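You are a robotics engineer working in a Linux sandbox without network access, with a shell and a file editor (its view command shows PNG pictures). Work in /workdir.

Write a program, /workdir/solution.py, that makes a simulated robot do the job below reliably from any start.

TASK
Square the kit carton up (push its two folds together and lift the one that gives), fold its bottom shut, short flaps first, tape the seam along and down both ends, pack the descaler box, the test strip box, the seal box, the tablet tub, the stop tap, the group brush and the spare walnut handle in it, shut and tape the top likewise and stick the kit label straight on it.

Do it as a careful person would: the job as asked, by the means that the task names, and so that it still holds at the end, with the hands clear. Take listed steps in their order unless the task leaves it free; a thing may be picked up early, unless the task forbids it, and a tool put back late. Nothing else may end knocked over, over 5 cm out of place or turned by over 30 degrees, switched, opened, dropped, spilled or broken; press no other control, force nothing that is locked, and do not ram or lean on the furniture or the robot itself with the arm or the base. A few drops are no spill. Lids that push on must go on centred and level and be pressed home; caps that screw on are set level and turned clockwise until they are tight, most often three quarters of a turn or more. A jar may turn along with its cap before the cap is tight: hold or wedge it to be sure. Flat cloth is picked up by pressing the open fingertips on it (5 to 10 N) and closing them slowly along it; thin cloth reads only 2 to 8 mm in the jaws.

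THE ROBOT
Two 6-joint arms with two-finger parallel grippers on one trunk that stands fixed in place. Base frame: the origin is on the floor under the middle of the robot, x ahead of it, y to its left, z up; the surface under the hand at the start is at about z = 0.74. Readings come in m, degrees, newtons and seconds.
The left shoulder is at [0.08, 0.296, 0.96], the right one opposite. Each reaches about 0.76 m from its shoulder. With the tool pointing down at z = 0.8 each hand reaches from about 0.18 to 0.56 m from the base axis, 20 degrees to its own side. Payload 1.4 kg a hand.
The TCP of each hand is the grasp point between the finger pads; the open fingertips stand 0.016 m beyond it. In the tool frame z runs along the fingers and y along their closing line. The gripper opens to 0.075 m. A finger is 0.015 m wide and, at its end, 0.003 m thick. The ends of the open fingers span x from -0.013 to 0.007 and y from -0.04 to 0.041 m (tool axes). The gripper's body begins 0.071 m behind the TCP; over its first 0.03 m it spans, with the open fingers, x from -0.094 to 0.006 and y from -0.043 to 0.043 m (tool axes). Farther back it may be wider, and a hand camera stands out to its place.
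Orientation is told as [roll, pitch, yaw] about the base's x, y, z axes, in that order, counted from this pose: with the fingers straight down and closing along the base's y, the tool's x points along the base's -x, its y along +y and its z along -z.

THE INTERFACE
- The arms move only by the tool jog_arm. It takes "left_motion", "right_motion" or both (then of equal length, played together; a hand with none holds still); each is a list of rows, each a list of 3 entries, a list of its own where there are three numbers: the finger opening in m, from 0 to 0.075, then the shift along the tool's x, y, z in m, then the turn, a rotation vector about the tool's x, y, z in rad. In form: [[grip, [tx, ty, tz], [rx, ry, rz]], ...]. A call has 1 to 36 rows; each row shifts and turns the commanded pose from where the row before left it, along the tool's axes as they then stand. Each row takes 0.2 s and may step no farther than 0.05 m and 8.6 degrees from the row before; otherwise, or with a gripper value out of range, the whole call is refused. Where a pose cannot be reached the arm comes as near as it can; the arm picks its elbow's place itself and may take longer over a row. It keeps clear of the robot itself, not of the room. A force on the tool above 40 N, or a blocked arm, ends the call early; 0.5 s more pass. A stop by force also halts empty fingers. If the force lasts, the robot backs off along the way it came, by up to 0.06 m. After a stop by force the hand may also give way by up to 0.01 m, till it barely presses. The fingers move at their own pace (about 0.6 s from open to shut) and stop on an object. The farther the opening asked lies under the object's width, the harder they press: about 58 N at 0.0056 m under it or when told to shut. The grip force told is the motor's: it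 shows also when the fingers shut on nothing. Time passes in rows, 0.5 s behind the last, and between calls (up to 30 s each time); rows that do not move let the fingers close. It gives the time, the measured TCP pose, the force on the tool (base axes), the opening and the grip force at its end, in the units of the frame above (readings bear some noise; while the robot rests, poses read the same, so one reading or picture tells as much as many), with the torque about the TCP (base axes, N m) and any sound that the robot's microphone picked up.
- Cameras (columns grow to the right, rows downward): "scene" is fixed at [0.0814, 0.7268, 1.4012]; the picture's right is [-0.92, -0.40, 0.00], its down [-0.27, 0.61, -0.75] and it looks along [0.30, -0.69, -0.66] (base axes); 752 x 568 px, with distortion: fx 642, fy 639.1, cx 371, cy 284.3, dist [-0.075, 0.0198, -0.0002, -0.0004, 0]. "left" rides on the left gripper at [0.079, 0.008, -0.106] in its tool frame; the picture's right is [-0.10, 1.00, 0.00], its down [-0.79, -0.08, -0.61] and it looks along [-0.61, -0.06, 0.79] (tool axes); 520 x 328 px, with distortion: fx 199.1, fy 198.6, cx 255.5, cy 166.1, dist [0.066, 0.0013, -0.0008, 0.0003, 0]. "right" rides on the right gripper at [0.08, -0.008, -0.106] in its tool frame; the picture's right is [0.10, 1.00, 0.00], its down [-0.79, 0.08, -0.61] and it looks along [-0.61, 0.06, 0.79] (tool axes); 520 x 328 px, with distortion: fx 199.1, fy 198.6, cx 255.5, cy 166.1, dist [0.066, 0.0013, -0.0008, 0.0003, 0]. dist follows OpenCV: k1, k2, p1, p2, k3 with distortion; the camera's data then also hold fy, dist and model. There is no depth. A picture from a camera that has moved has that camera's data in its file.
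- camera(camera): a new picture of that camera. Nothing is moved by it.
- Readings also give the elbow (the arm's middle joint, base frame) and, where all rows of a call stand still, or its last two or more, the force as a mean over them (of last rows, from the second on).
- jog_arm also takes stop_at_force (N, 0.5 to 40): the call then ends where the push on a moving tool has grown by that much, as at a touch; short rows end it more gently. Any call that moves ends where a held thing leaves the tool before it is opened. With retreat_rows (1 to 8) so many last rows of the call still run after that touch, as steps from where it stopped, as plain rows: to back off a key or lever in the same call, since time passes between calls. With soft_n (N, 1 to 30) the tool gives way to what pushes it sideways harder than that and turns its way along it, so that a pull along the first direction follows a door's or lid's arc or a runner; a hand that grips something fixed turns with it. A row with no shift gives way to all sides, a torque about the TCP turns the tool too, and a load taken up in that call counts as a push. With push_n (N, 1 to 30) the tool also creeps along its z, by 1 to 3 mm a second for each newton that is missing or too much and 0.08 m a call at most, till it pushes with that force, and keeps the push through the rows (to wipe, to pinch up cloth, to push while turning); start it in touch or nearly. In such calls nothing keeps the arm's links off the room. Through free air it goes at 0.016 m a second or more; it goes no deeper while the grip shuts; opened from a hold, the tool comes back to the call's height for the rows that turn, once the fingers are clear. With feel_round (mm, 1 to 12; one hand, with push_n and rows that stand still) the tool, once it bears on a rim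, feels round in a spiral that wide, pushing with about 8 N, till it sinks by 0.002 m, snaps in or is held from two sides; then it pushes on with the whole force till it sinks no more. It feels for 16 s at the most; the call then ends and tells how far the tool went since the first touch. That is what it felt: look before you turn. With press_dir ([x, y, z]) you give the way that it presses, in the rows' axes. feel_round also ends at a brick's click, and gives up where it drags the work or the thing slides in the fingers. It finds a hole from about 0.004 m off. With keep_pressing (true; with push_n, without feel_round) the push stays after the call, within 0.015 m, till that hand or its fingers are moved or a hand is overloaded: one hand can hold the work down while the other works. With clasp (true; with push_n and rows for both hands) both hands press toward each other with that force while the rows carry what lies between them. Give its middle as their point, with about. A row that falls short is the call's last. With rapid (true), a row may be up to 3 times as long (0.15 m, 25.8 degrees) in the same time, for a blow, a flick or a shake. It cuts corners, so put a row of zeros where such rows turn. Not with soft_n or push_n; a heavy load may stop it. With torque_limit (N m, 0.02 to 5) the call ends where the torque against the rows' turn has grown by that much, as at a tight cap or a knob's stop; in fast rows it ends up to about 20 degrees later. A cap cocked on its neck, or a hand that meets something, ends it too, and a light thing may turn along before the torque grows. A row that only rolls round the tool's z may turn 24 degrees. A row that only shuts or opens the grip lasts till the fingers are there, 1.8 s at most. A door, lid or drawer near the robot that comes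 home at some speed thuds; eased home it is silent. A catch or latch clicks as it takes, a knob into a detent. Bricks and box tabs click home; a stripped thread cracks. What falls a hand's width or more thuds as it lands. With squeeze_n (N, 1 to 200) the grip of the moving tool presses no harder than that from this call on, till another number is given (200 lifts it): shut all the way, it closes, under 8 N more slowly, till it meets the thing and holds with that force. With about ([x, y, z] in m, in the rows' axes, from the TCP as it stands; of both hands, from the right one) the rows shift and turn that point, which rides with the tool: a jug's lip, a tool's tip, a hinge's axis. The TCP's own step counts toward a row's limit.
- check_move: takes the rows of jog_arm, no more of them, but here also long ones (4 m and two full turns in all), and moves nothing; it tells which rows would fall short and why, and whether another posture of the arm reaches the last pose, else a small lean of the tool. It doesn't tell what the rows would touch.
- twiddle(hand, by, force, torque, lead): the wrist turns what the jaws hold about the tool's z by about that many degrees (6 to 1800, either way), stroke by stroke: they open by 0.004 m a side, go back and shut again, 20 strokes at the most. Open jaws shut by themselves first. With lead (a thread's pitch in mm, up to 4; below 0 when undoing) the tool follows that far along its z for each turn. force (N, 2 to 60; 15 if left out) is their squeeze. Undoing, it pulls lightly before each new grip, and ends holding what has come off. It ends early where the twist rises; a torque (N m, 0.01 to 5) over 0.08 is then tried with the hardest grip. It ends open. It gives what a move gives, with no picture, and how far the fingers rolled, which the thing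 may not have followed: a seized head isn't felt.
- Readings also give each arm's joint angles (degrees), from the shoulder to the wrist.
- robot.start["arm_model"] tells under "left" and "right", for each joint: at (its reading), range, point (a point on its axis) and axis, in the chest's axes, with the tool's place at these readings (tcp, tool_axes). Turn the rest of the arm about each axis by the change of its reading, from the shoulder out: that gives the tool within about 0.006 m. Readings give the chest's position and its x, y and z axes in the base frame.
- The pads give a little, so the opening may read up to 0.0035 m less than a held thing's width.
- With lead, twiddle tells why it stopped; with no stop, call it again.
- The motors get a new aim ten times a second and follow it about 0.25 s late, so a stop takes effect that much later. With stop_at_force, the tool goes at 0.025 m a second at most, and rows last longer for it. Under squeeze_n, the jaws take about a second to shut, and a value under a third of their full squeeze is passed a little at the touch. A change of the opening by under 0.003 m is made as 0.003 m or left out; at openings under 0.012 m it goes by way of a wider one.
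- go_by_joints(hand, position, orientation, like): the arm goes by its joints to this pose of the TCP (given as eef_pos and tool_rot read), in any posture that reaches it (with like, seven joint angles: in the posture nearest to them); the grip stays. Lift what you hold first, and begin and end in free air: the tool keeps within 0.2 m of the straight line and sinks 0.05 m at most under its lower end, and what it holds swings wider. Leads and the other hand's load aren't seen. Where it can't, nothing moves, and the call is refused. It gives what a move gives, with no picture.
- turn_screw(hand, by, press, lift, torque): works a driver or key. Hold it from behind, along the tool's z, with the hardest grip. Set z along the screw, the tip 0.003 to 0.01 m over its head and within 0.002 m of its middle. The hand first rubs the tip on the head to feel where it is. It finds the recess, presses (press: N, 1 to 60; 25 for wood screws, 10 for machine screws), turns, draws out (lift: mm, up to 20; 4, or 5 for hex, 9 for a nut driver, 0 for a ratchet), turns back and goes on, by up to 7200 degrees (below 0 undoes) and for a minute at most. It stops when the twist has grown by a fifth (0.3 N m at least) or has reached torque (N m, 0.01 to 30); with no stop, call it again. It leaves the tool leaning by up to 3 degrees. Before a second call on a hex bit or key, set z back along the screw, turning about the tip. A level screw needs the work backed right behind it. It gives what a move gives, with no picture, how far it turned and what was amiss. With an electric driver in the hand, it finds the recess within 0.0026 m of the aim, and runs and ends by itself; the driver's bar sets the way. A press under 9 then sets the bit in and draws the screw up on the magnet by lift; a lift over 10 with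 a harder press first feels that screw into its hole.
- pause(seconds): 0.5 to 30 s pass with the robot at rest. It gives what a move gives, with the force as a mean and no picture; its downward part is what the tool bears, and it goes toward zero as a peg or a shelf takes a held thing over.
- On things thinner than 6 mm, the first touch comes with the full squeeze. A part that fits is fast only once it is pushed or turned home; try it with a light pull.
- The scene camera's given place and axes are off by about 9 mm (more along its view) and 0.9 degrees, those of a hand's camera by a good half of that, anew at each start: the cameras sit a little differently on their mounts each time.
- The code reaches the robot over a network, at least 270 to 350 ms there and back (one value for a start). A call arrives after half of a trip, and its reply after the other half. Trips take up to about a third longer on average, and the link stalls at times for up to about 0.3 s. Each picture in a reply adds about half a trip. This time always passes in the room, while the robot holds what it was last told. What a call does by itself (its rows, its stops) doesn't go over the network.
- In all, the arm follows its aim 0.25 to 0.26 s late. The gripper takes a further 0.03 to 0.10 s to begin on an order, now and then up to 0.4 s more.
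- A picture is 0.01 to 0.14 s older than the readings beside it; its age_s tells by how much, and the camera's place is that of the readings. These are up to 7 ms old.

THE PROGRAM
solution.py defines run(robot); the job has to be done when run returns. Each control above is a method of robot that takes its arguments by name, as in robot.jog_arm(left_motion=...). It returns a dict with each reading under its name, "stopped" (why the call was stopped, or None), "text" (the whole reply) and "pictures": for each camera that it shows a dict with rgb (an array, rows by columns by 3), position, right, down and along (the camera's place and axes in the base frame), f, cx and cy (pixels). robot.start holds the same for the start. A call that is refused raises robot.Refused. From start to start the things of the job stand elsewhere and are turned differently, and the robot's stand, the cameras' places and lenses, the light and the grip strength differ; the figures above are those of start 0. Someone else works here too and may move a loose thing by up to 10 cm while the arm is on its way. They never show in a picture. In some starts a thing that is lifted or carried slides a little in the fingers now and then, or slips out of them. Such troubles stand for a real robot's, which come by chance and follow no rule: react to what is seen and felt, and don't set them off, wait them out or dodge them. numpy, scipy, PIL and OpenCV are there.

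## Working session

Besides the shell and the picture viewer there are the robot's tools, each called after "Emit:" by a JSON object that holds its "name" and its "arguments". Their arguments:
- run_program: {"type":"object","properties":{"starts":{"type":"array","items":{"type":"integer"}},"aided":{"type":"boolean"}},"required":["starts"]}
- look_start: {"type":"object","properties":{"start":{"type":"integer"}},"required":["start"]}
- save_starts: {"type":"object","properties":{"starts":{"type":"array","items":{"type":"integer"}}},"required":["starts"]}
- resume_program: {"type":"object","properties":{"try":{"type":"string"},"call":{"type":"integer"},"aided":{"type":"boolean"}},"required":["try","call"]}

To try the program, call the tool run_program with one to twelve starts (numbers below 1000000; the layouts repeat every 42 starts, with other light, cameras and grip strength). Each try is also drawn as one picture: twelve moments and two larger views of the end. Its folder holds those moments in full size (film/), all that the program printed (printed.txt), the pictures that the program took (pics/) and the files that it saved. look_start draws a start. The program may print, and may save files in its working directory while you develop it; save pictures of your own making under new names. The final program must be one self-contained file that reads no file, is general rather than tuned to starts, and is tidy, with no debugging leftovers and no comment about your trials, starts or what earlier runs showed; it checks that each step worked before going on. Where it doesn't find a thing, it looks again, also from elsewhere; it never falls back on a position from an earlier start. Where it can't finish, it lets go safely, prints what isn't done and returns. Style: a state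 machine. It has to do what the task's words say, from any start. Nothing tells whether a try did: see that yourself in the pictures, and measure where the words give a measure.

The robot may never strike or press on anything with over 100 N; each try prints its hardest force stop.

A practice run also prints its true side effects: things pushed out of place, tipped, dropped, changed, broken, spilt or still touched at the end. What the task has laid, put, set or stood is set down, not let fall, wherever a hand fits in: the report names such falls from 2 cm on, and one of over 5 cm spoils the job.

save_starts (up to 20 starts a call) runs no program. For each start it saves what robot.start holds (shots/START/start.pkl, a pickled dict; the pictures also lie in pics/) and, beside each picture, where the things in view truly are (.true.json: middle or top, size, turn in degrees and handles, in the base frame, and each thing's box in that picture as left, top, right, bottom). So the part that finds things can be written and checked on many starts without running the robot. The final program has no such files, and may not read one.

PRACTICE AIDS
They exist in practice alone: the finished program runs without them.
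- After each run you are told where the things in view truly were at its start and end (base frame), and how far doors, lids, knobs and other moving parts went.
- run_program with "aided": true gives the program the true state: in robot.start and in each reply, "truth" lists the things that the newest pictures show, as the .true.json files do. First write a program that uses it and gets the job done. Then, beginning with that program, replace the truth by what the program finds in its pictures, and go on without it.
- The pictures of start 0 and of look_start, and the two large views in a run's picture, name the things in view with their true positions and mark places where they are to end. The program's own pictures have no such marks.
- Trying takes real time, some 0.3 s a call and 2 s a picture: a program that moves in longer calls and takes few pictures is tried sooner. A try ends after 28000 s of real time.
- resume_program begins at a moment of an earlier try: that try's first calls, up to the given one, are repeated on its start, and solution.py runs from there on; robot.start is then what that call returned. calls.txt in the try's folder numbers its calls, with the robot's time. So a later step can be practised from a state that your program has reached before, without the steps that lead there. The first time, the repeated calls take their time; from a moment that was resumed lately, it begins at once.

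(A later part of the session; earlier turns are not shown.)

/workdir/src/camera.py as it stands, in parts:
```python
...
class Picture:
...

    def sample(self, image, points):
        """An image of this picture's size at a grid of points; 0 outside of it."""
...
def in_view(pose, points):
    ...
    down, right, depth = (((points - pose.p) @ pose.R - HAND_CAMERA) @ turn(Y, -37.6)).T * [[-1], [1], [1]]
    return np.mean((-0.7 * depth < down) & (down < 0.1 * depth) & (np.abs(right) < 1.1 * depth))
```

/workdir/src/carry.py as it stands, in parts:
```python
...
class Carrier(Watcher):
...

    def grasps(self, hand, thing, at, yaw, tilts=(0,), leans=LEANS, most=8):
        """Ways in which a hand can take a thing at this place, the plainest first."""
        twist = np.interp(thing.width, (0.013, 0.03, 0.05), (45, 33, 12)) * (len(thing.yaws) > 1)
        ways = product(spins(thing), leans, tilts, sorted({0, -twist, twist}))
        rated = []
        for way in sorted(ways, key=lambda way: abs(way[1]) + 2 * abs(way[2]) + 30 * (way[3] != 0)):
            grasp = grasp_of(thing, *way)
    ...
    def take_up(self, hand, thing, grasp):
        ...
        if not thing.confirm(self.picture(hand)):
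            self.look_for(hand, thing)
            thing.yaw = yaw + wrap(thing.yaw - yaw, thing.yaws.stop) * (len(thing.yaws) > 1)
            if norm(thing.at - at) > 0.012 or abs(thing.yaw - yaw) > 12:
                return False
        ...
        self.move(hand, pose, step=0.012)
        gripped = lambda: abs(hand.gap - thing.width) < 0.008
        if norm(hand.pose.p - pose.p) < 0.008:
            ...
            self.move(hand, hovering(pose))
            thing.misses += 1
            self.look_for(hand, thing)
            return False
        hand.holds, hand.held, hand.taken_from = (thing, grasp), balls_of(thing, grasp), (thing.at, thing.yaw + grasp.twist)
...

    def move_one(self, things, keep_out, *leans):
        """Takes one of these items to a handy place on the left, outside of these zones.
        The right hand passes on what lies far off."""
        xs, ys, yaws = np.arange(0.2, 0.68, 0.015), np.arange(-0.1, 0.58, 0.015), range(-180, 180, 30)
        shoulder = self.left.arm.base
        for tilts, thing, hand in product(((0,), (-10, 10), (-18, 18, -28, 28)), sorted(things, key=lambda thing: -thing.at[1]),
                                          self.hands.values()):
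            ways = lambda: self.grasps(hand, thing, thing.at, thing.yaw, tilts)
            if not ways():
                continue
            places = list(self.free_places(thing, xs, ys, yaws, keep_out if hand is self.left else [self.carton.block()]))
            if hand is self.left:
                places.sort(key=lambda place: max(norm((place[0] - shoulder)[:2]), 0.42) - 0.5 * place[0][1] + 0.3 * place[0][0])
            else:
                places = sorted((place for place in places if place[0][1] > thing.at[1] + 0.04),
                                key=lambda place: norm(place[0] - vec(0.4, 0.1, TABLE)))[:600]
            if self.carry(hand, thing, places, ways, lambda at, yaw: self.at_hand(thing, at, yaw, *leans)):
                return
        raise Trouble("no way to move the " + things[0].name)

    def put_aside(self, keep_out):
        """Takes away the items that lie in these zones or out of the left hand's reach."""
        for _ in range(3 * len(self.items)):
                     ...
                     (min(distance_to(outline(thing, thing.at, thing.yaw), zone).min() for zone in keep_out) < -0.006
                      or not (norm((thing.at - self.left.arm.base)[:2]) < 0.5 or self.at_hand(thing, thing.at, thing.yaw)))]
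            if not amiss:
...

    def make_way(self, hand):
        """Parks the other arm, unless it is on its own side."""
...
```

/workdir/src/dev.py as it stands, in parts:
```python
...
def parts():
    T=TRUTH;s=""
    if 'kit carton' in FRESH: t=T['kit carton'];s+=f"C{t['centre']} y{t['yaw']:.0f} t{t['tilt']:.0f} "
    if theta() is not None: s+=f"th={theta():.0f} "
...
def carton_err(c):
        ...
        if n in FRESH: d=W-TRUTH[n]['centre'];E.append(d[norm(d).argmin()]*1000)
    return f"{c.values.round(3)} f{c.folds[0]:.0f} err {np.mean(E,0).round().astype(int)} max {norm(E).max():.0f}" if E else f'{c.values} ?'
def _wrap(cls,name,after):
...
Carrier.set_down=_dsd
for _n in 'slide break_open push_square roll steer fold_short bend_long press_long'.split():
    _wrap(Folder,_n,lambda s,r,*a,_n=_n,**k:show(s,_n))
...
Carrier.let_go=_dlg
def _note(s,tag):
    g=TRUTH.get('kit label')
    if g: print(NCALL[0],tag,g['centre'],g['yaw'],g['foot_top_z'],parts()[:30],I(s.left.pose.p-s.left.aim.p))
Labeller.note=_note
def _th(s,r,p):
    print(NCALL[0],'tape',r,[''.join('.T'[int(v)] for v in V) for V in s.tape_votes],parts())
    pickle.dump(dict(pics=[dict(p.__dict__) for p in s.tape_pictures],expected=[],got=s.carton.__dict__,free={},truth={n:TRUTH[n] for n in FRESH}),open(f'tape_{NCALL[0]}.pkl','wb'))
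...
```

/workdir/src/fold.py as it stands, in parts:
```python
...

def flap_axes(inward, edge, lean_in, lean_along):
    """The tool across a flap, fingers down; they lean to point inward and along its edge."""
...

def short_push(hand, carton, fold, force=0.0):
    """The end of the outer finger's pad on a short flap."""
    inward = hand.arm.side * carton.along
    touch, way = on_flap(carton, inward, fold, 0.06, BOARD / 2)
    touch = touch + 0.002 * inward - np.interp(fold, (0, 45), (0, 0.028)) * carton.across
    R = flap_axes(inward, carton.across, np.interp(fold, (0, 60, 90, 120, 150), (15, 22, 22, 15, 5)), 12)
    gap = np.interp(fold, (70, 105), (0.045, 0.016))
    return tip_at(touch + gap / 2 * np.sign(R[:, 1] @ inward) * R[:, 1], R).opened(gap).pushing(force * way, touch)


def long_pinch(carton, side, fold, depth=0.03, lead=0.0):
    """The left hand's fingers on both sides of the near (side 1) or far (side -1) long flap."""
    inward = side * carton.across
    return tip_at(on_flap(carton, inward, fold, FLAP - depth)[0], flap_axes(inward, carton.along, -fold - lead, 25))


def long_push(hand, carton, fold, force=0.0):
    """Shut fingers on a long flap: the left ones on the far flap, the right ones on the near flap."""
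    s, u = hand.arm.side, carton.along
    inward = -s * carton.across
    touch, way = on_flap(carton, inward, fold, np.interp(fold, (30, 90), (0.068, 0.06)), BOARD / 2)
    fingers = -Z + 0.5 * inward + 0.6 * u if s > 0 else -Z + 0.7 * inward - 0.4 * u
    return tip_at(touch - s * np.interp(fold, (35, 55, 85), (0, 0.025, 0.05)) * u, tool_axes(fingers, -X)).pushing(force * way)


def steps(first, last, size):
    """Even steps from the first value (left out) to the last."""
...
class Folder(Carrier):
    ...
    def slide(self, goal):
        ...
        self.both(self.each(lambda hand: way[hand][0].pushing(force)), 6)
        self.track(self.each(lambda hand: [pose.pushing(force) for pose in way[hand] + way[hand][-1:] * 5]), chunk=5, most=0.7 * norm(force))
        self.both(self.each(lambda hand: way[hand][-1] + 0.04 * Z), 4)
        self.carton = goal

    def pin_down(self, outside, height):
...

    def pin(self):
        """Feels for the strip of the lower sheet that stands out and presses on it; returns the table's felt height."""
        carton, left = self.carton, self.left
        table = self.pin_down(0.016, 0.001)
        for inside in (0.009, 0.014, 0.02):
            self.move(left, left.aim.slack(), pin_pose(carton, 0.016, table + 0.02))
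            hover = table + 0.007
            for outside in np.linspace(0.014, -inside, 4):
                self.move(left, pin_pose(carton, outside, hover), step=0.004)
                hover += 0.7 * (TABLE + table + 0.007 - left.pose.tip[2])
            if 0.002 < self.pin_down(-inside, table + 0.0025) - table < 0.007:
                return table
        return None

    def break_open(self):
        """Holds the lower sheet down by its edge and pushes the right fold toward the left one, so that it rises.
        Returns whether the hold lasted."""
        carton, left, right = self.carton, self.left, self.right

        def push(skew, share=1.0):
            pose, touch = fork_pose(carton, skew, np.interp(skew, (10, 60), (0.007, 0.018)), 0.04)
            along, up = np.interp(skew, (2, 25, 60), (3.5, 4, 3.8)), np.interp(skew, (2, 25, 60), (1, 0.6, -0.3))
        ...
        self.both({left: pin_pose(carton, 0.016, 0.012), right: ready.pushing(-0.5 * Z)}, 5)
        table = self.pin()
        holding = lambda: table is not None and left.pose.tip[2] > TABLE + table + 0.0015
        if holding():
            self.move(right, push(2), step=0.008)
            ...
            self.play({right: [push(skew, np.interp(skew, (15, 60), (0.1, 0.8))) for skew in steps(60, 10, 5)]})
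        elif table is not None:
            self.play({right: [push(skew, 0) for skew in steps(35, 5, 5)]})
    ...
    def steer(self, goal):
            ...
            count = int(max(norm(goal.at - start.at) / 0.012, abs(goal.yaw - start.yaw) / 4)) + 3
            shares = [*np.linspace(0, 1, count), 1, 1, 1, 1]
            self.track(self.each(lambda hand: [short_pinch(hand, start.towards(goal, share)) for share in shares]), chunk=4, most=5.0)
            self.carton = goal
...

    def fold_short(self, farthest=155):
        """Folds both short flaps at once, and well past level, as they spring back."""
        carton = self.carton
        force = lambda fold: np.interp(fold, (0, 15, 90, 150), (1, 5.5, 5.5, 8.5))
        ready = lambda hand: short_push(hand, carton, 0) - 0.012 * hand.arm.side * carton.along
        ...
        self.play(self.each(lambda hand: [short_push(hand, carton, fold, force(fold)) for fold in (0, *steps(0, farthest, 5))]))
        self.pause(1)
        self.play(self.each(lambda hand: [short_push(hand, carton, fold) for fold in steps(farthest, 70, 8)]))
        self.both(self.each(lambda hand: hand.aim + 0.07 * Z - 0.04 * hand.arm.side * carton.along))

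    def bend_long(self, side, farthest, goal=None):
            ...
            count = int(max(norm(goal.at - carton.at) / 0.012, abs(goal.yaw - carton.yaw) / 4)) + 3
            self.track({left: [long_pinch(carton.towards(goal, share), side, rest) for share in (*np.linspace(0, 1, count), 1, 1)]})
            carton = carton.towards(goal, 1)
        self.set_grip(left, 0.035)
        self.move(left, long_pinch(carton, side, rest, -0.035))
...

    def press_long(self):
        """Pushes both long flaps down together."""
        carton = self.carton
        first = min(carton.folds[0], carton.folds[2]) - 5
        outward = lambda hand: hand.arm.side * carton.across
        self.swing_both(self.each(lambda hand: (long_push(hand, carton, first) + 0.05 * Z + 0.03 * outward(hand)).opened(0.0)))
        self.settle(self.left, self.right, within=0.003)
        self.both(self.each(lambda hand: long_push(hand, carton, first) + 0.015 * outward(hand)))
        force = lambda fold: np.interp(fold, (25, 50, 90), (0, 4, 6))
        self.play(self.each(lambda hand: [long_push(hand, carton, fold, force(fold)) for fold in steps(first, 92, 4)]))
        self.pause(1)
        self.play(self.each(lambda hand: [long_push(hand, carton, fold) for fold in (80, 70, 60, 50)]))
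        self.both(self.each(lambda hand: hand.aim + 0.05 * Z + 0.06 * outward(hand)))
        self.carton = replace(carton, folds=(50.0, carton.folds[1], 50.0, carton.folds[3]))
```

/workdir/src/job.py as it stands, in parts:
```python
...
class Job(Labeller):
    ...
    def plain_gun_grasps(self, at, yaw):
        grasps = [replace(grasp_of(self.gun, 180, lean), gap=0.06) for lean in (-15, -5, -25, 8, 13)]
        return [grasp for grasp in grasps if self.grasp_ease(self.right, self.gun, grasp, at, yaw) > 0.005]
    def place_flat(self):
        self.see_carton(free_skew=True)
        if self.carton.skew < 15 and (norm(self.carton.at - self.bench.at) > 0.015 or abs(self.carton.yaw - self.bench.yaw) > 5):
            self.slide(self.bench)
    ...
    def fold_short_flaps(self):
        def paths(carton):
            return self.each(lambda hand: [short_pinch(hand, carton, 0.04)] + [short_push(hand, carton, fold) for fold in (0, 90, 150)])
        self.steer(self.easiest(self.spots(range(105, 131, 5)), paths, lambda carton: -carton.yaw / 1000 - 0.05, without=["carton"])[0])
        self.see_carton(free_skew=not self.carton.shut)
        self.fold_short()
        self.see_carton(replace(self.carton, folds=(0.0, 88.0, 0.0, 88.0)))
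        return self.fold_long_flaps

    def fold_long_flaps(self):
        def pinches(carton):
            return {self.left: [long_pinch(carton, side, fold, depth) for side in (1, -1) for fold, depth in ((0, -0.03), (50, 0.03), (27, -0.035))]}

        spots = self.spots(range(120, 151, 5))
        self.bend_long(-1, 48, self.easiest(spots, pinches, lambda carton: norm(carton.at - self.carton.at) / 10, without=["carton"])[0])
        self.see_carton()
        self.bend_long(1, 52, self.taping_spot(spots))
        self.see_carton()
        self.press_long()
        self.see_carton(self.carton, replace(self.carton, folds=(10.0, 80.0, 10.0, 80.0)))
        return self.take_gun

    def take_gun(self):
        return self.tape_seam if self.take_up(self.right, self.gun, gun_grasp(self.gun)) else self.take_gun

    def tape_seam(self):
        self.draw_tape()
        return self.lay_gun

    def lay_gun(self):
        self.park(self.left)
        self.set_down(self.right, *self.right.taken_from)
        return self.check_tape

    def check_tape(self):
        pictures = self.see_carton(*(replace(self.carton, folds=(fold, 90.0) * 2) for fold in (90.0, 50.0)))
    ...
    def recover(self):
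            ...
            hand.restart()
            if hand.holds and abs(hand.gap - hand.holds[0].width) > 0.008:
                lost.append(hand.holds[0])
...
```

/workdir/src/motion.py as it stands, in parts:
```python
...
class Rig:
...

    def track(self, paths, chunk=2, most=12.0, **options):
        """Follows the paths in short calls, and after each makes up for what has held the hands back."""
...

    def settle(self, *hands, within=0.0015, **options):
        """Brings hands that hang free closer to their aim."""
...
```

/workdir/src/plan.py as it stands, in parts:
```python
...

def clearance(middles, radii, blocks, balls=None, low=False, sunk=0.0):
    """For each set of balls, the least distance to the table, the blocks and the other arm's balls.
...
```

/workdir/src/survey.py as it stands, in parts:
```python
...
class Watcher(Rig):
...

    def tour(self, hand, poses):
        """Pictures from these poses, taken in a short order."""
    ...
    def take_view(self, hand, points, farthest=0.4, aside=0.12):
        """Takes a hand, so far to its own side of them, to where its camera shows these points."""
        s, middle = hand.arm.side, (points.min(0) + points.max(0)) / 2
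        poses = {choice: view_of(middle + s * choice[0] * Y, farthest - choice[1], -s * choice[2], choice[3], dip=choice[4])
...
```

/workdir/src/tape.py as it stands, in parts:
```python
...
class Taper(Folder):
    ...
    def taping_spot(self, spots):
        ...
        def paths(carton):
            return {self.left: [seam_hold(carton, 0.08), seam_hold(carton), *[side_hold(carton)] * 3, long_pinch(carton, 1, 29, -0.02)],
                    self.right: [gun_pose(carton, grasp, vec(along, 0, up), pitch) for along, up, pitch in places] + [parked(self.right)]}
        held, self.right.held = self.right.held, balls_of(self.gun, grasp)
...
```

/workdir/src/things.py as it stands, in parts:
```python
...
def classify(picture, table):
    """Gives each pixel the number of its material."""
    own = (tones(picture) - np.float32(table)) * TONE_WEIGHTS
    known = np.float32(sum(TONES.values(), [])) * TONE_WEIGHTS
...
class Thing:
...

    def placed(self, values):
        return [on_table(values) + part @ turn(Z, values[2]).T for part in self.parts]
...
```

```bash
cd /workdir && python3 - <<'E'
from ed import *
# stand hides
sub('plan','''def clearance(''','''def blocked(eye, rays, obstacle):
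    """Which of these rays from a point meet the obstacle."""
    middle, axes, half = obstacle
    ends = (np.array([-half, half]) - (eye - middle) @ axes).reshape((2,) + (1,) * (rays.ndim - 1) + (3,)) / (rays @ axes + 1e-9)
    return np.maximum(ends.min(0).max(-1), 0) < ends.max(0).min(-1)


def clearance(''')
sub('camera','''    def sample(self''','''    def hide_stand(self):
        """Marks what the robot's own stand covers."""
        pixels = np.dstack(np.meshgrid(*(np.arange(1.5, size, 4) for size in self.rgb.shape[1::-1])))
        rays = np.dstack([(pixels - self.centre) / self.focus, np.ones(pixels.shape[:2])]) @ self.axes.T
        covered = np.any([blocked(self.place, rays, grown(part, 0.006)) for part in STAND[:2]], 0)
        self.hidden |= cv2.resize(np.uint8(covered), self.rgb.shape[1::-1], interpolation=cv2.INTER_NEAREST)

    def sample(self''')
sub('things','''    own = (tones(picture) - np.float32(table))''','''    picture.hide_stand()
    own = (tones(picture) - np.float32(table))''')
sub('camera','''    return np.mean((-0.7 * depth < down) & (down < 0.1 * depth) & (np.abs(right) < 1.1 * depth))''','''    eye = pose.p + pose.R @ HAND_CAMERA
    return np.mean((-0.7 * depth < down) & (down < 0.1 * depth) & (np.abs(right) < 1.1 * depth) & ~blocked(eye, points - eye, STAND[0]))''')
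sub('survey','''        s, middle = hand.arm.side, (points''','''        self.make_way(hand, 0.0)
        s, middle = hand.arm.side, (points''')
between('carry','    def make_way','','')
sub('survey','''    def tour(self''','''    def make_way(self, hand, aside=0.25):
        """Parks the other arm, unless it is so far on its own side."""
        other = self.other(hand)
        if other.aim.p[1] * other.arm.side < aside and not other.holds:
            self.park(other)

    def tour(self''')
# track ends closer
between('motion','    def track(','    def settle','''    def track(self, paths, chunk=2, most=12.0, within=1.0, **options):
        """Follows the paths in short calls, and after each makes up for what has held the hands back.
        At the end it goes on with that for a while, till they are so near to their aim."""
        count = max(map(len, paths.values()))
        for k in range(0, count + 4 * chunk, chunk):
            if k >= count and all(norm(hand.pose.p - hand.aim.p) < within for hand in paths):
                return
            self.play({hand: path[k:k + chunk] or path[-1:] for hand, path in paths.items()}, **options)
            for hand in paths:
                hand.correct(0.7, most)

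''')
sub('fold','for pose in way[hand] + way[hand][-1:] * 5]), chunk=5, most=0.7 * norm(force))','for pose in way[hand]]), chunk=5, most=0.8 * norm(force), within=0.004)')
sub('fold','''            shares = [*np.linspace(0, 1, count), 1, 1, 1, 1]
            self.track(self.each(lambda hand: [short_pinch(hand, start.towards(goal, share)) for share in shares]), chunk=4, most=5.0)''','''            self.track(self.each(lambda hand: [short_pinch(hand, start.towards(goal, share)) for share in np.linspace(0, 1, count)]),
                       chunk=4, most=6.0, within=0.004)''')
# pin
between('fold','    def pin(self)','    def break_open','''    def pin(self):
        """Feels for the strip of the lower sheet that stands out and presses on it; returns its felt height."""
        carton, left = self.carton, self.left
        table = self.pin_down(0.016, 0.001)
        inside, clear = 0.009, 0.0058
        for _ in range(4):
            self.move(left, left.aim.slack(), pin_pose(carton, 0.016, table + 0.02))
            hover = table + clear
            for outside in np.linspace(0.014, -inside, 4):
                self.move(left, pin_pose(carton, outside, hover), step=0.004)
                hover += 0.7 * (TABLE + table + clear - left.pose.tip[2])
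            height = self.pin_down(-inside, table + 0.0025)
            if height > table + 0.0055:
                clear -= 0.001
            elif height < table + 0.0008:
                inside, clear = inside + 0.004, clear + 0.0005
            else:
                return height
        return None

''')
sub('fold','''        table = self.pin()
        holding = lambda: table is not None and left.pose.tip[2] > TABLE + table + 0.0015
''','''        strip = self.pin()
        holding = lambda: strip is not None and left.pose.tip[2] > TABLE + strip - 0.0013
''')
sub('fold','elif table is not None:','elif strip is not None:')
# short flaps
between('fold','def short_push','def long_pinch','''def short_push(hand, carton, fold, force=0.0):
    """The end of the outer finger's pad on a short flap. As the hand sinks, it keeps near the near long flap,
    which then fits in under the camera's arm."""
    inward = hand.arm.side * carton.along
    touch, way = on_flap(carton, inward, fold, 0.06, BOARD / 2)
    touch = touch + 0.002 * inward - np.interp(fold, (0, 45), (0.02, ASIDE)) * carton.across
    R = flap_axes(inward, carton.across, np.interp(fold, (0, 60, 90, 130), (15, 22, 22, 12)), np.interp(fold, (60, 110), (12, 0)))
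    gap = np.interp(fold, (70, 105), (0.045, 0.016))
    return tip_at(touch + gap / 2 * np.sign(R[:, 1] @ inward) * R[:, 1], R).opened(gap).pushing(force * way, touch)


def astride(hand, carton, depth, gap, clear=0.0):
    """Open fingers astride a short wall: the outer one so far clear of it, the inner one on its folded flap."""
    inward = hand.arm.side * carton.along
    middle = on_flap(carton, inward, 0, -depth)[0] + ((gap - BOARD) / 2 - clear) * inward - ASIDE * carton.across
    return tip_at(middle, flap_axes(inward, carton.across, 0, np.interp(depth, (-0.05, 0.0), (15, 0)))).opened(gap)


''')
sub('fold','''def flap_axes(''','''ASIDE = 0.047


def flap_axes(''')
sub('fold','def fold_short(self, farthest=155):','def fold_short(self, farthest=135):')
sub('fold','(0, 15, 90, 150), (1, 5.5, 5.5, 8.5))','(0, 15, 90, 135), (1, 5.5, 5.5, 7.5))')
sub('fold','''        self.pause(1)
        self.play(self.each(lambda hand: [short_push(hand, carton, fold) for fold in steps(farthest, 70, 8)]))
        self.both(self.each(lambda hand: hand.aim + 0.07 * Z - 0.04 * hand.arm.side * carton.along))
''','''        self.play(self.each(lambda hand: [short_push(hand, carton, fold) for fold in steps(farthest, 60, 8)]))
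        self.both(self.each(lambda hand: astride(hand, carton, -0.055, 0.06, 0.008)))
        self.carton = replace(carton, folds=(0.0, 70.0, 0.0, 70.0))

    def crease_short(self, farthest=152):
        """Squeezes each short flap against its wall so far that it springs back to level."""
        carton, depth = self.carton, 0.032
        self.swing_both(self.each(lambda hand: astride(hand, carton, -0.09, 0.06, 0.008) ))
        self.both(self.each(lambda hand: astride(hand, carton, -0.04, 0.06, 0.008)))
        self.settle(self.left, self.right, within=0.002)
        self.play(self.each(lambda hand: [astride(hand, carton, deep, 0.06, 0.008).pushing(np.interp(deep, (-0.02, 0), (0, -6)) * Z)
                                          for deep in steps(-0.04, depth, 0.008)]))
        self.note('down')
        self.track(self.each(lambda hand: [astride(hand, carton, depth, gap).pushing(-5 * Z) for gap in (0.05, 0.042, 0.034, 0.034)]),
                   within=0.002, most=5.0, squeeze_n=200)
        self.note('half')
        hinge = carton.middle[2] + SHORT_HINGE
        gap = lambda hand: BOARD + (hinge - hand.pose.tip[2]) * np.tan(np.radians(180 - farthest))
        self.play(self.each(lambda hand: [astride(hand, carton, depth, gap(hand)).pushing(-5 * Z)] * 2))
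        self.note('squeezed')
        self.play(self.each(lambda hand: [astride(hand, carton, depth, gap, 0.004) for gap in (0.036, 0.05)]
                            + [astride(hand, carton, deep, 0.06, 0.008) for deep in steps(depth, -0.09, 0.02)]))
        self.carton = replace(carton, folds=(carton.folds[0], 90.0, carton.folds[2], 90.0))
''')
sub('fold','''            self.track({left: [long_pinch(carton.towards(goal, share), side, rest) for share in (*np.linspace(0, 1, count), 1, 1)]})''','''            self.track({left: [long_pinch(carton.towards(goal, share), side, rest) for share in np.linspace(0, 1, count)]}, within=0.004)''')
between('fold','def long_push','def steps','''def long_push(hand, carton, fold, force=0.0):
    """Shut fingers on a long flap: the left ones on the far flap, the right ones on the near flap."""
    s, u = hand.arm.side, carton.along
    inward = -s * carton.across
    touch, way = on_flap(carton, inward, fold, np.interp(fold, (30, 90), (0.07, 0.064)), BOARD / 2)
    fingers = -Z + 0.4 * inward + 0.9 * u if s > 0 else -Z + 0.7 * inward - 0.4 * u
    return tip_at(touch - s * np.interp(fold, (35, 55, 85), (0.015, 0.025, 0.04)) * u, tool_axes(fingers, -X)).pushing(force * way)


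''')
between('fold','    def press_long','','''    def press_long(self):
        """Pushes both long flaps down together."""
        carton = self.carton
        first = min(carton.folds[0], carton.folds[2]) - 5
        outward = lambda hand: hand.arm.side * carton.across
        self.swing_both(self.each(lambda hand: (long_push(hand, carton, first) + 0.03 * Z + 0.035 * outward(hand)).opened(0.0)))
        self.settle(self.left, self.right, within=0.003)
        self.both(self.each(lambda hand: long_push(hand, carton, first) + 0.012 * outward(hand)))
        force = lambda fold: np.interp(fold - first, (5, 25, 70), (0, 4.5, 6))
        self.track(self.each(lambda hand: [long_push(hand, carton, fold, force(fold)) for fold in steps(first, 90, 4)]), most=6.0, within=0.006)
        self.note('pressed')
        self.play(self.each(lambda hand: [long_push(hand, carton, fold) for fold in (80, 70, 60, 50)]))
        self.both(self.each(lambda hand: hand.aim + 0.05 * Z + 0.06 * outward(hand)))
        self.carton = replace(carton, folds=(50.0, carton.folds[1], 50.0, carton.folds[3]))
''')
sub('tape','''            return {self.left: [seam_hold(carton, 0.08), seam_hold(carton), *[side_hold(carton)] * 3, long_pinch(carton, 1, 29, -0.02)],
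                    self.right: [gun_pose(carton, grasp, vec(along, 0, up), pitch) for along, up, pitch in places] + [parked(self.right)]}''','''            return {self.left: [seam_hold(carton, 0.08), seam_hold(carton), *[side_hold(carton)] * 3, long_pinch(carton, 1, 29, -0.02),
                                long_push(self.left, carton, 20) + 0.02 * (Z + carton.across)],
                    self.right: [gun_pose(carton, grasp, vec(along, 0, up), pitch) for along, up, pitch in places] + [parked(self.right)] * 2}''')
# carton with long folds
sub('things','return vec(*self.at[:2], self.yaw, self.skew)','return vec(*self.at[:2], self.yaw, self.skew, *self.folds[::2])')
sub('things','''skew=float(np.clip(values[3], 1, 135)))''','''skew=float(np.clip(values[3], 1, 135)),
                       folds=(min(values[4], 90.0), self.folds[1], min(values[5], 90.0), self.folds[3]))''')
sub('things','def fitted(self, pictures, free_skew=False):','def fitted(self, pictures, free_skew=False, free_folds=False):')
sub('things','''        values, agreement, views = fit_outline(lambda values: self.changed(values).parts(), self.values,
                                               (0.008, 0.008, 3.0, 6.0 * free_skew), pictures, ["cardboard", "tape"], others=-0.6)''','''        steps = (0.008, 0.008, 3.0, 6.0 * free_skew, 10.0 * free_folds, 10.0 * free_folds)
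        values, agreement, views = fit_outline(lambda values: self.changed(values).parts(), self.values, steps,
                                               pictures, ["cardboard", "tape"], others=-0.6)''')
# states
between('job','        self.fold_short()','    def take_gun','''        self.fold_short()
        return self.crease_short_flaps

    def crease_short_flaps(self):
        self.see_carton(replace(self.carton, skew=90.0))
        self.crease_short()
        return self.bend_long_flaps

    def bend_long_flaps(self):
        """Bends the far long flap, then the near one. One that springs right back has met a short flap."""
        def pinches(carton):
            return {self.left: [long_pinch(carton, side, fold, depth) for side in (1, -1) for fold, depth in ((0, -0.03), (50, 0.03), (27, -0.035))]}
        self.see_carton(free_folds=True)
        spots = self.spots(range(120, 151, 5))
        if self.carton.folds[2] < 15:
            self.bend_long(-1, 48, self.easiest(spots, pinches, lambda carton: norm(carton.at - self.carton.at) / 10, without=["carton"])[0])
            self.see_carton(free_folds=True)
        if self.carton.folds[2] < 15:
            return self.crease_short_flaps
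        self.bend_long(1, 52, self.taping_spot(spots))
        return self.press_long_flaps

    def press_long_flaps(self):
        self.see_carton(free_folds=True)
        if min(self.carton.folds[::2]) > 38:
            return self.take_gun
        self.press_long()
        return self.press_long_flaps

''')
sub('fold',"            carton = carton.towards(goal, 1)\n","            carton = goal\n")
sub('job','for fold in (0, 90, 150)])','for fold in (0, 90, 135)] + [astride(hand, carton, depth, 0.06) for depth in (-0.08, 0.0)])')
sub('job','if self.carton.skew < 15 and (norm(self.carton.at - self.bench.at) > 0.015 or','if self.carton.skew < 15 and (norm(self.carton.at - self.bench.at) > 0.017 or')
sub('job','replace(grasp_of(self.gun, 180, lean), gap=0.06)','replace(grasp_of(self.gun, 180, lean, slide=-0.02 * (lean > 0)), gap=0.06)')
# carrying
sub('carry','''            thing.misses += 1
            self.look_for(hand, thing)
''','''            self.look_for(hand, thing)
            thing.misses += norm(thing.at - at) < 0.02
''')
sub('carry','''tilts=(0,), leans=LEANS, most=8):''','''tilts=(0,), leans=LEANS, slides=(0,), most=8):''')
sub('carry','''sorted({0, -twist, twist}))
''','''sorted({0, -twist, twist}), {slide * (thing.size[0] > 0.09) for slide in slides})
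''')
sub('carry','''30 * (way[3] != 0)):''','''30 * (way[3] != 0) + 500 * abs(way[4])):''')
between('carry','    def move_one','    def put_aside','''    def move_one(self, things, keep_out, *leans):
        """Takes one of these items to a handy place on the left, outside of these zones, or failing that to any
        place that the left hand gets to. The right hand passes on what the left one cannot take."""
        xs, ys, yaws = np.arange(0.2, 0.72, 0.015), np.arange(-0.1, 0.58, 0.015), range(-180, 180, 30)
        shoulder, things = self.left.arm.base, sorted(things, key=lambda thing: -thing.at[1])
        tiers = (((0,), (0,), leans), ((0,), (0,), [LEANS]), ((0, -10, 10), (0, -0.03, 0.03), [LEANS]), ((-18, 18, -28, 28), (0, -0.03, 0.03), [LEANS]))
        for (tilts, slides, handy), thing in product(tiers, things):
            hand = next((hand for hand in self.hands.values() if self.grasps(hand, thing, thing.at, thing.yaw, tilts, LEANS, slides, 1)), None)
            if hand is None:
                continue
            places = list(self.free_places(thing, xs, ys, yaws, keep_out if hand is self.left else [self.carton.block()]))
            if hand is self.left:
                places.sort(key=lambda place: max(norm((place[0] - shoulder)[:2]), 0.42) - 0.5 * place[0][1] + 0.3 * place[0][0])
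            else:
                places = sorted((place for place in places if place[0][1] > thing.at[1] + 0.04),
                                key=lambda place: norm(place[0] - vec(0.4, 0.1, TABLE)))[:600]
            if self.carry(hand, thing, places, lambda: self.grasps(hand, thing, thing.at, thing.yaw, tilts, LEANS, slides),
                          lambda at, yaw: self.at_hand(thing, at, yaw, *handy)):
                return
        raise Trouble("no way to move the " + things[0].name)

''')
sub('carry','''self.at_hand(thing, thing.at, thing.yaw)))]''','''self.at_hand(thing, thing.at, thing.yaw, LEANS)))]''')
sub('carry','gripped = lambda: abs(hand.gap - thing.width) < 0.008','gripped = lambda: thing.fills(hand.gap)')
sub('job','abs(hand.gap - hand.holds[0].width) > 0.008','not hand.holds[0].fills(hand.gap)')
sub('things','''    def placed(self, values):''','''    def fills(self, gap):
        return 0.55 * self.width < gap < self.width + 0.008

    def placed(self, values):''')
sub('dev','''def _note(s,tag):
    g=TRUTH.get('kit label')
''','''def _note(s,tag):
    g=TRUTH.get('kit label')
    if tag not in('wiped','peel_label','lay_label'):
        c=s.carton;A=np.array([c.along,c.across,Z]);o=c.middle+SHORT_HINGE*Z
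        return print(NCALL[0],tag,*[f"{I(A@(h.pose.tip-o))} g{h.gap*1000:.0f} |" for h in s.hands.values()],parts().split('t90')[-1])
''')
sub('dev','Labeller.note=_note','Rig.note=_note')
sub('dev','fold_short bend_long','fold_short crease_short bend_long')
sub('dev','''f"{c.values.round(3)} f{c.folds[0]:.0f} err''','''f"{I(c.at[:2])} y{c.yaw:.0f} s{c.skew:.0f} f{c.folds[0]:.0f}/{c.folds[2]:.0f} err''')
sub('dev','''s+=f"C{t['centre']} y{t['yaw']:.0f} t{t['tilt']:.0f} "''','''s+=f"y{t['yaw']:.0f} t{t['tilt']:.0f} "''')
E
./mk.sh exp/g5.py; W=150 ./d.sh 14 stand_up | head -30; timeout 500 python3 tmp/r3.py
```

```text
14 762 calls 3668 rows 96 pics
153:stand_up 163:fold_short_flaps !! reach 176 right 6 7 -50.0 [ 0.418 -0.069  1.06 ] None
!! reach 177 right 0 4 -50.0 [ 0.418 -0.069  1.046] None
181:crease_short_flaps 199:bend_long_flaps !! reach 229 left 2 3 -50.0 [ 0.442 -0.034  1.047] None
230:press_long_flaps 250:press_long_flaps 253:take_gun 264 took True r z[ 0.1  0.  -1. ] tw0 gap22
264:tape_seam !! reach 335 left 3 4 -50.0 [0.498 0.075 0.991] None
337:lay_gun 346:check_tape 349:turn_over 359:turn_over 369:turn_over 379:turn_over 379:pack 390 took True l z[-0.1  0.  -1. ] tw0 gap48
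400:pack 410 took True l z[ 0.  0. -1.] tw0 gap34
423:pack 433 took True l z[-0.5  0.  -0.9] tw0 gap30
438:pack 448 took True l z[-0.1  0.  -1. ] tw0 gap30
458:pack 468 took True l z[-0.  0. -1.] tw0 gap13
478:pack 488 took True l z[ 0.  0. -1.] tw0 gap50
501:pack 511 took True l z[ 0.  0. -1.] tw0 gap52
521:pack 531 took True l z[ 0.3 -0.  -1. ] tw0 gap22
536:pack 546 took True l z[-0.  0. -1.] tw0 gap22
559:pack 559:fold_short_flaps 578:crease_short_flaps 596:bend_long_flaps 626:press_long_flaps 646:press_long_flaps 649:take_gun 660 took True r z[ 0.1  0.  -1. ] tw0 gap22
660:tape_seam 733:lay_gun 739:check_tape 742:face_carton 753:face_carton 753:take_label 768:stick_label 786:check_label 789:return_gun 800 took True r z[ 0.3 -0.  -1. ] tw0 gap22
807:return_gun 807:withdraw 
0 [  0.43   0.   -96.  ]  rgun ltub lbru lstr ldes ltap lsea lhan 9s
1 [  0.44   0.   -90.  ]  rgun ltap lstr ltub lsea ldes* lbru* rhan lhan 10s
2 [  0.44   0.   -96.  ]  rgun ltub lsea ltap lstr ldes rhan* lhan 9s
3 [  0.44   0.08 -90.  ]  rgun ltub ltap* lstr lsea ldes lbru lhan* 9s
4 [  0.44   0.   -90.  ]  rgun lstr lbru lsea* ldes lhan rtap*/ ltap 8s
5 [  0.42   0.02 -96.  ]  rgun lstr ltub lbru ldes ltap lsea rhan* lhan 9s
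6 [  0.44   0.   -90.  ]  rgun ltub lstr lsea ltap rhan*/ lhan 8s
7 [  0.44   0.   -96.  ]  rgun lbru lstr lsea ltub ldes ltap lhan 9s
8 [  0.42   0.12 -90.  ]  rgun lstr ldes lsea ltub ltap lbru lhan* 9s
9 [  0.44   0.   -90.  ]  rgun ltub lsea lstr ltap ldes lhan lbru* 7s
10 [  0.43   0.08 -90.  ]  rgun lstr lbru ltap ldes lsea rhan* lhan 9s
11 [  0.44   0.   -90.  ]  rgun lstr ltap lbru lsea lhan* 6s
12 [  0.39   0.04 -96.  ]  rgun ldes ltap ltub lsea lhan* 6s
13 [  0.44   0.   -90.  ]  rgun ldes ltub ltap* lhan lsea*/ 6s
14 [  0.44   0.   -96.  ]  rgun ltub lstr lsea ldes* lbru rhan lhan 9s
15 [  0.44   0.   -90.  ]  rgun lsea ltap ldes lstr lbru* rhan lhan 9s
16 [  0.42   0.14 -90.  ]  !! no place for the tape gun 1s
17 [  0.43   0.02 -90.  ]  rgun ltub lstr ltap* ldes lsea lbru* rhan lhan 10s
18 [  0.43   0.   -96.  ]  rgun lstr ltap ldes lsea lhan 6s
19 [  0.44   0.   -96.  ]  rgun lstr lbru lsea ldes ltub lhan*/ 7s
```

```bash
cd /workdir
python3 - <<'E'
exec(open('/workdir/lib.py').read())
for J in (fake2(16),load_state('081_start16/state_101*')[0]):
    g=J.gun;print(g.at,g.yaw)
    for spin,lean,slide in [(180,l,s) for l in(-15,-5,3,8,13,20) for s in(0,-0.01,-0.02)]+[(0,l,0) for l in(-28,-15,0,15)]:
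        G=replace(grasp_of(g,spin,lean,slide=slide),gap=0.06);p=G.at(g.at,g.yaw)
        print((spin,lean,slide),round(J.grasp_ease(J.right,g,G,g.at,g.yaw)*1000),round(J.right.arm.reach(p)),round(J.right.arm.reach(hovering(p))),end=' | ')
    print()
E
```

```text
[ 0.227 -0.401  0.74 ] -3.0
(180, -15, 0) -20 23 29 | (180, -15, -0.01) -20 21 27 | (180, -15, -0.02) -20 19 26 | (180, -5, 0) -26 33 39 | (180, -5, -0.01) -36 30 37 | (180, -5, -0.02) -38 28 35 | (180, 3, 0) -11 40 44 | (180, 3, -0.01) -21 38 44 | (180, 3, -0.02) -31 35 42 | (180, 8, 0) -1 45 39 | (180, 8, -0.01) -11 42 40 | (180, 8, -0.02) -21 40 40 | (180, 13, 0) 10 49 35 | (180, 13, -0.01) 0 47 35 | (180, 13, -0.02) -9 44 36 | (180, 20, 0) 27 44 28 | (180, 20, -0.01) 17 45 29 | (180, 20, -0.02) 7 47 30 | (0, -28, 0) -111 -43 -44 | (0, -15, 0) -97 -38 -39 | (0, 0, 0) -77 -31 -31 | (0, 15, 0) -59 -23 -21 | 
[ 0.227 -0.401  0.74 ] -2.6384364820846997
(180, -15, 0) -20 25 30 | (180, -15, -0.01) -20 23 28 | (180, -15, -0.02) -20 21 27 | (180, -5, 0) -26 34 40 | (180, -5, -0.01) -36 32 38 | (180, -5, -0.02) -38 30 36 | (180, 3, 0) -11 42 43 | (180, 3, -0.01) -21 39 43 | (180, 3, -0.02) -31 37 43 | (180, 8, 0) -1 46 38 | (180, 8, -0.01) -11 44 39 | (180, 8, -0.02) -21 41 40 | (180, 13, 0) 10 50 34 | (180, 13, -0.01) 0 49 34 | (180, 13, -0.02) -9 46 35 | (180, 20, 0) 27 43 27 | (180, 20, -0.01) 17 44 28 | (180, 20, -0.02) 7 46 29 | (0, -28, 0) -112 -44 -45 | (0, -15, 0) -98 -38 -39 | (0, 0, 0) -79 -32 -32 | (0, 15, 0) -61 -24 -22 | 
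```

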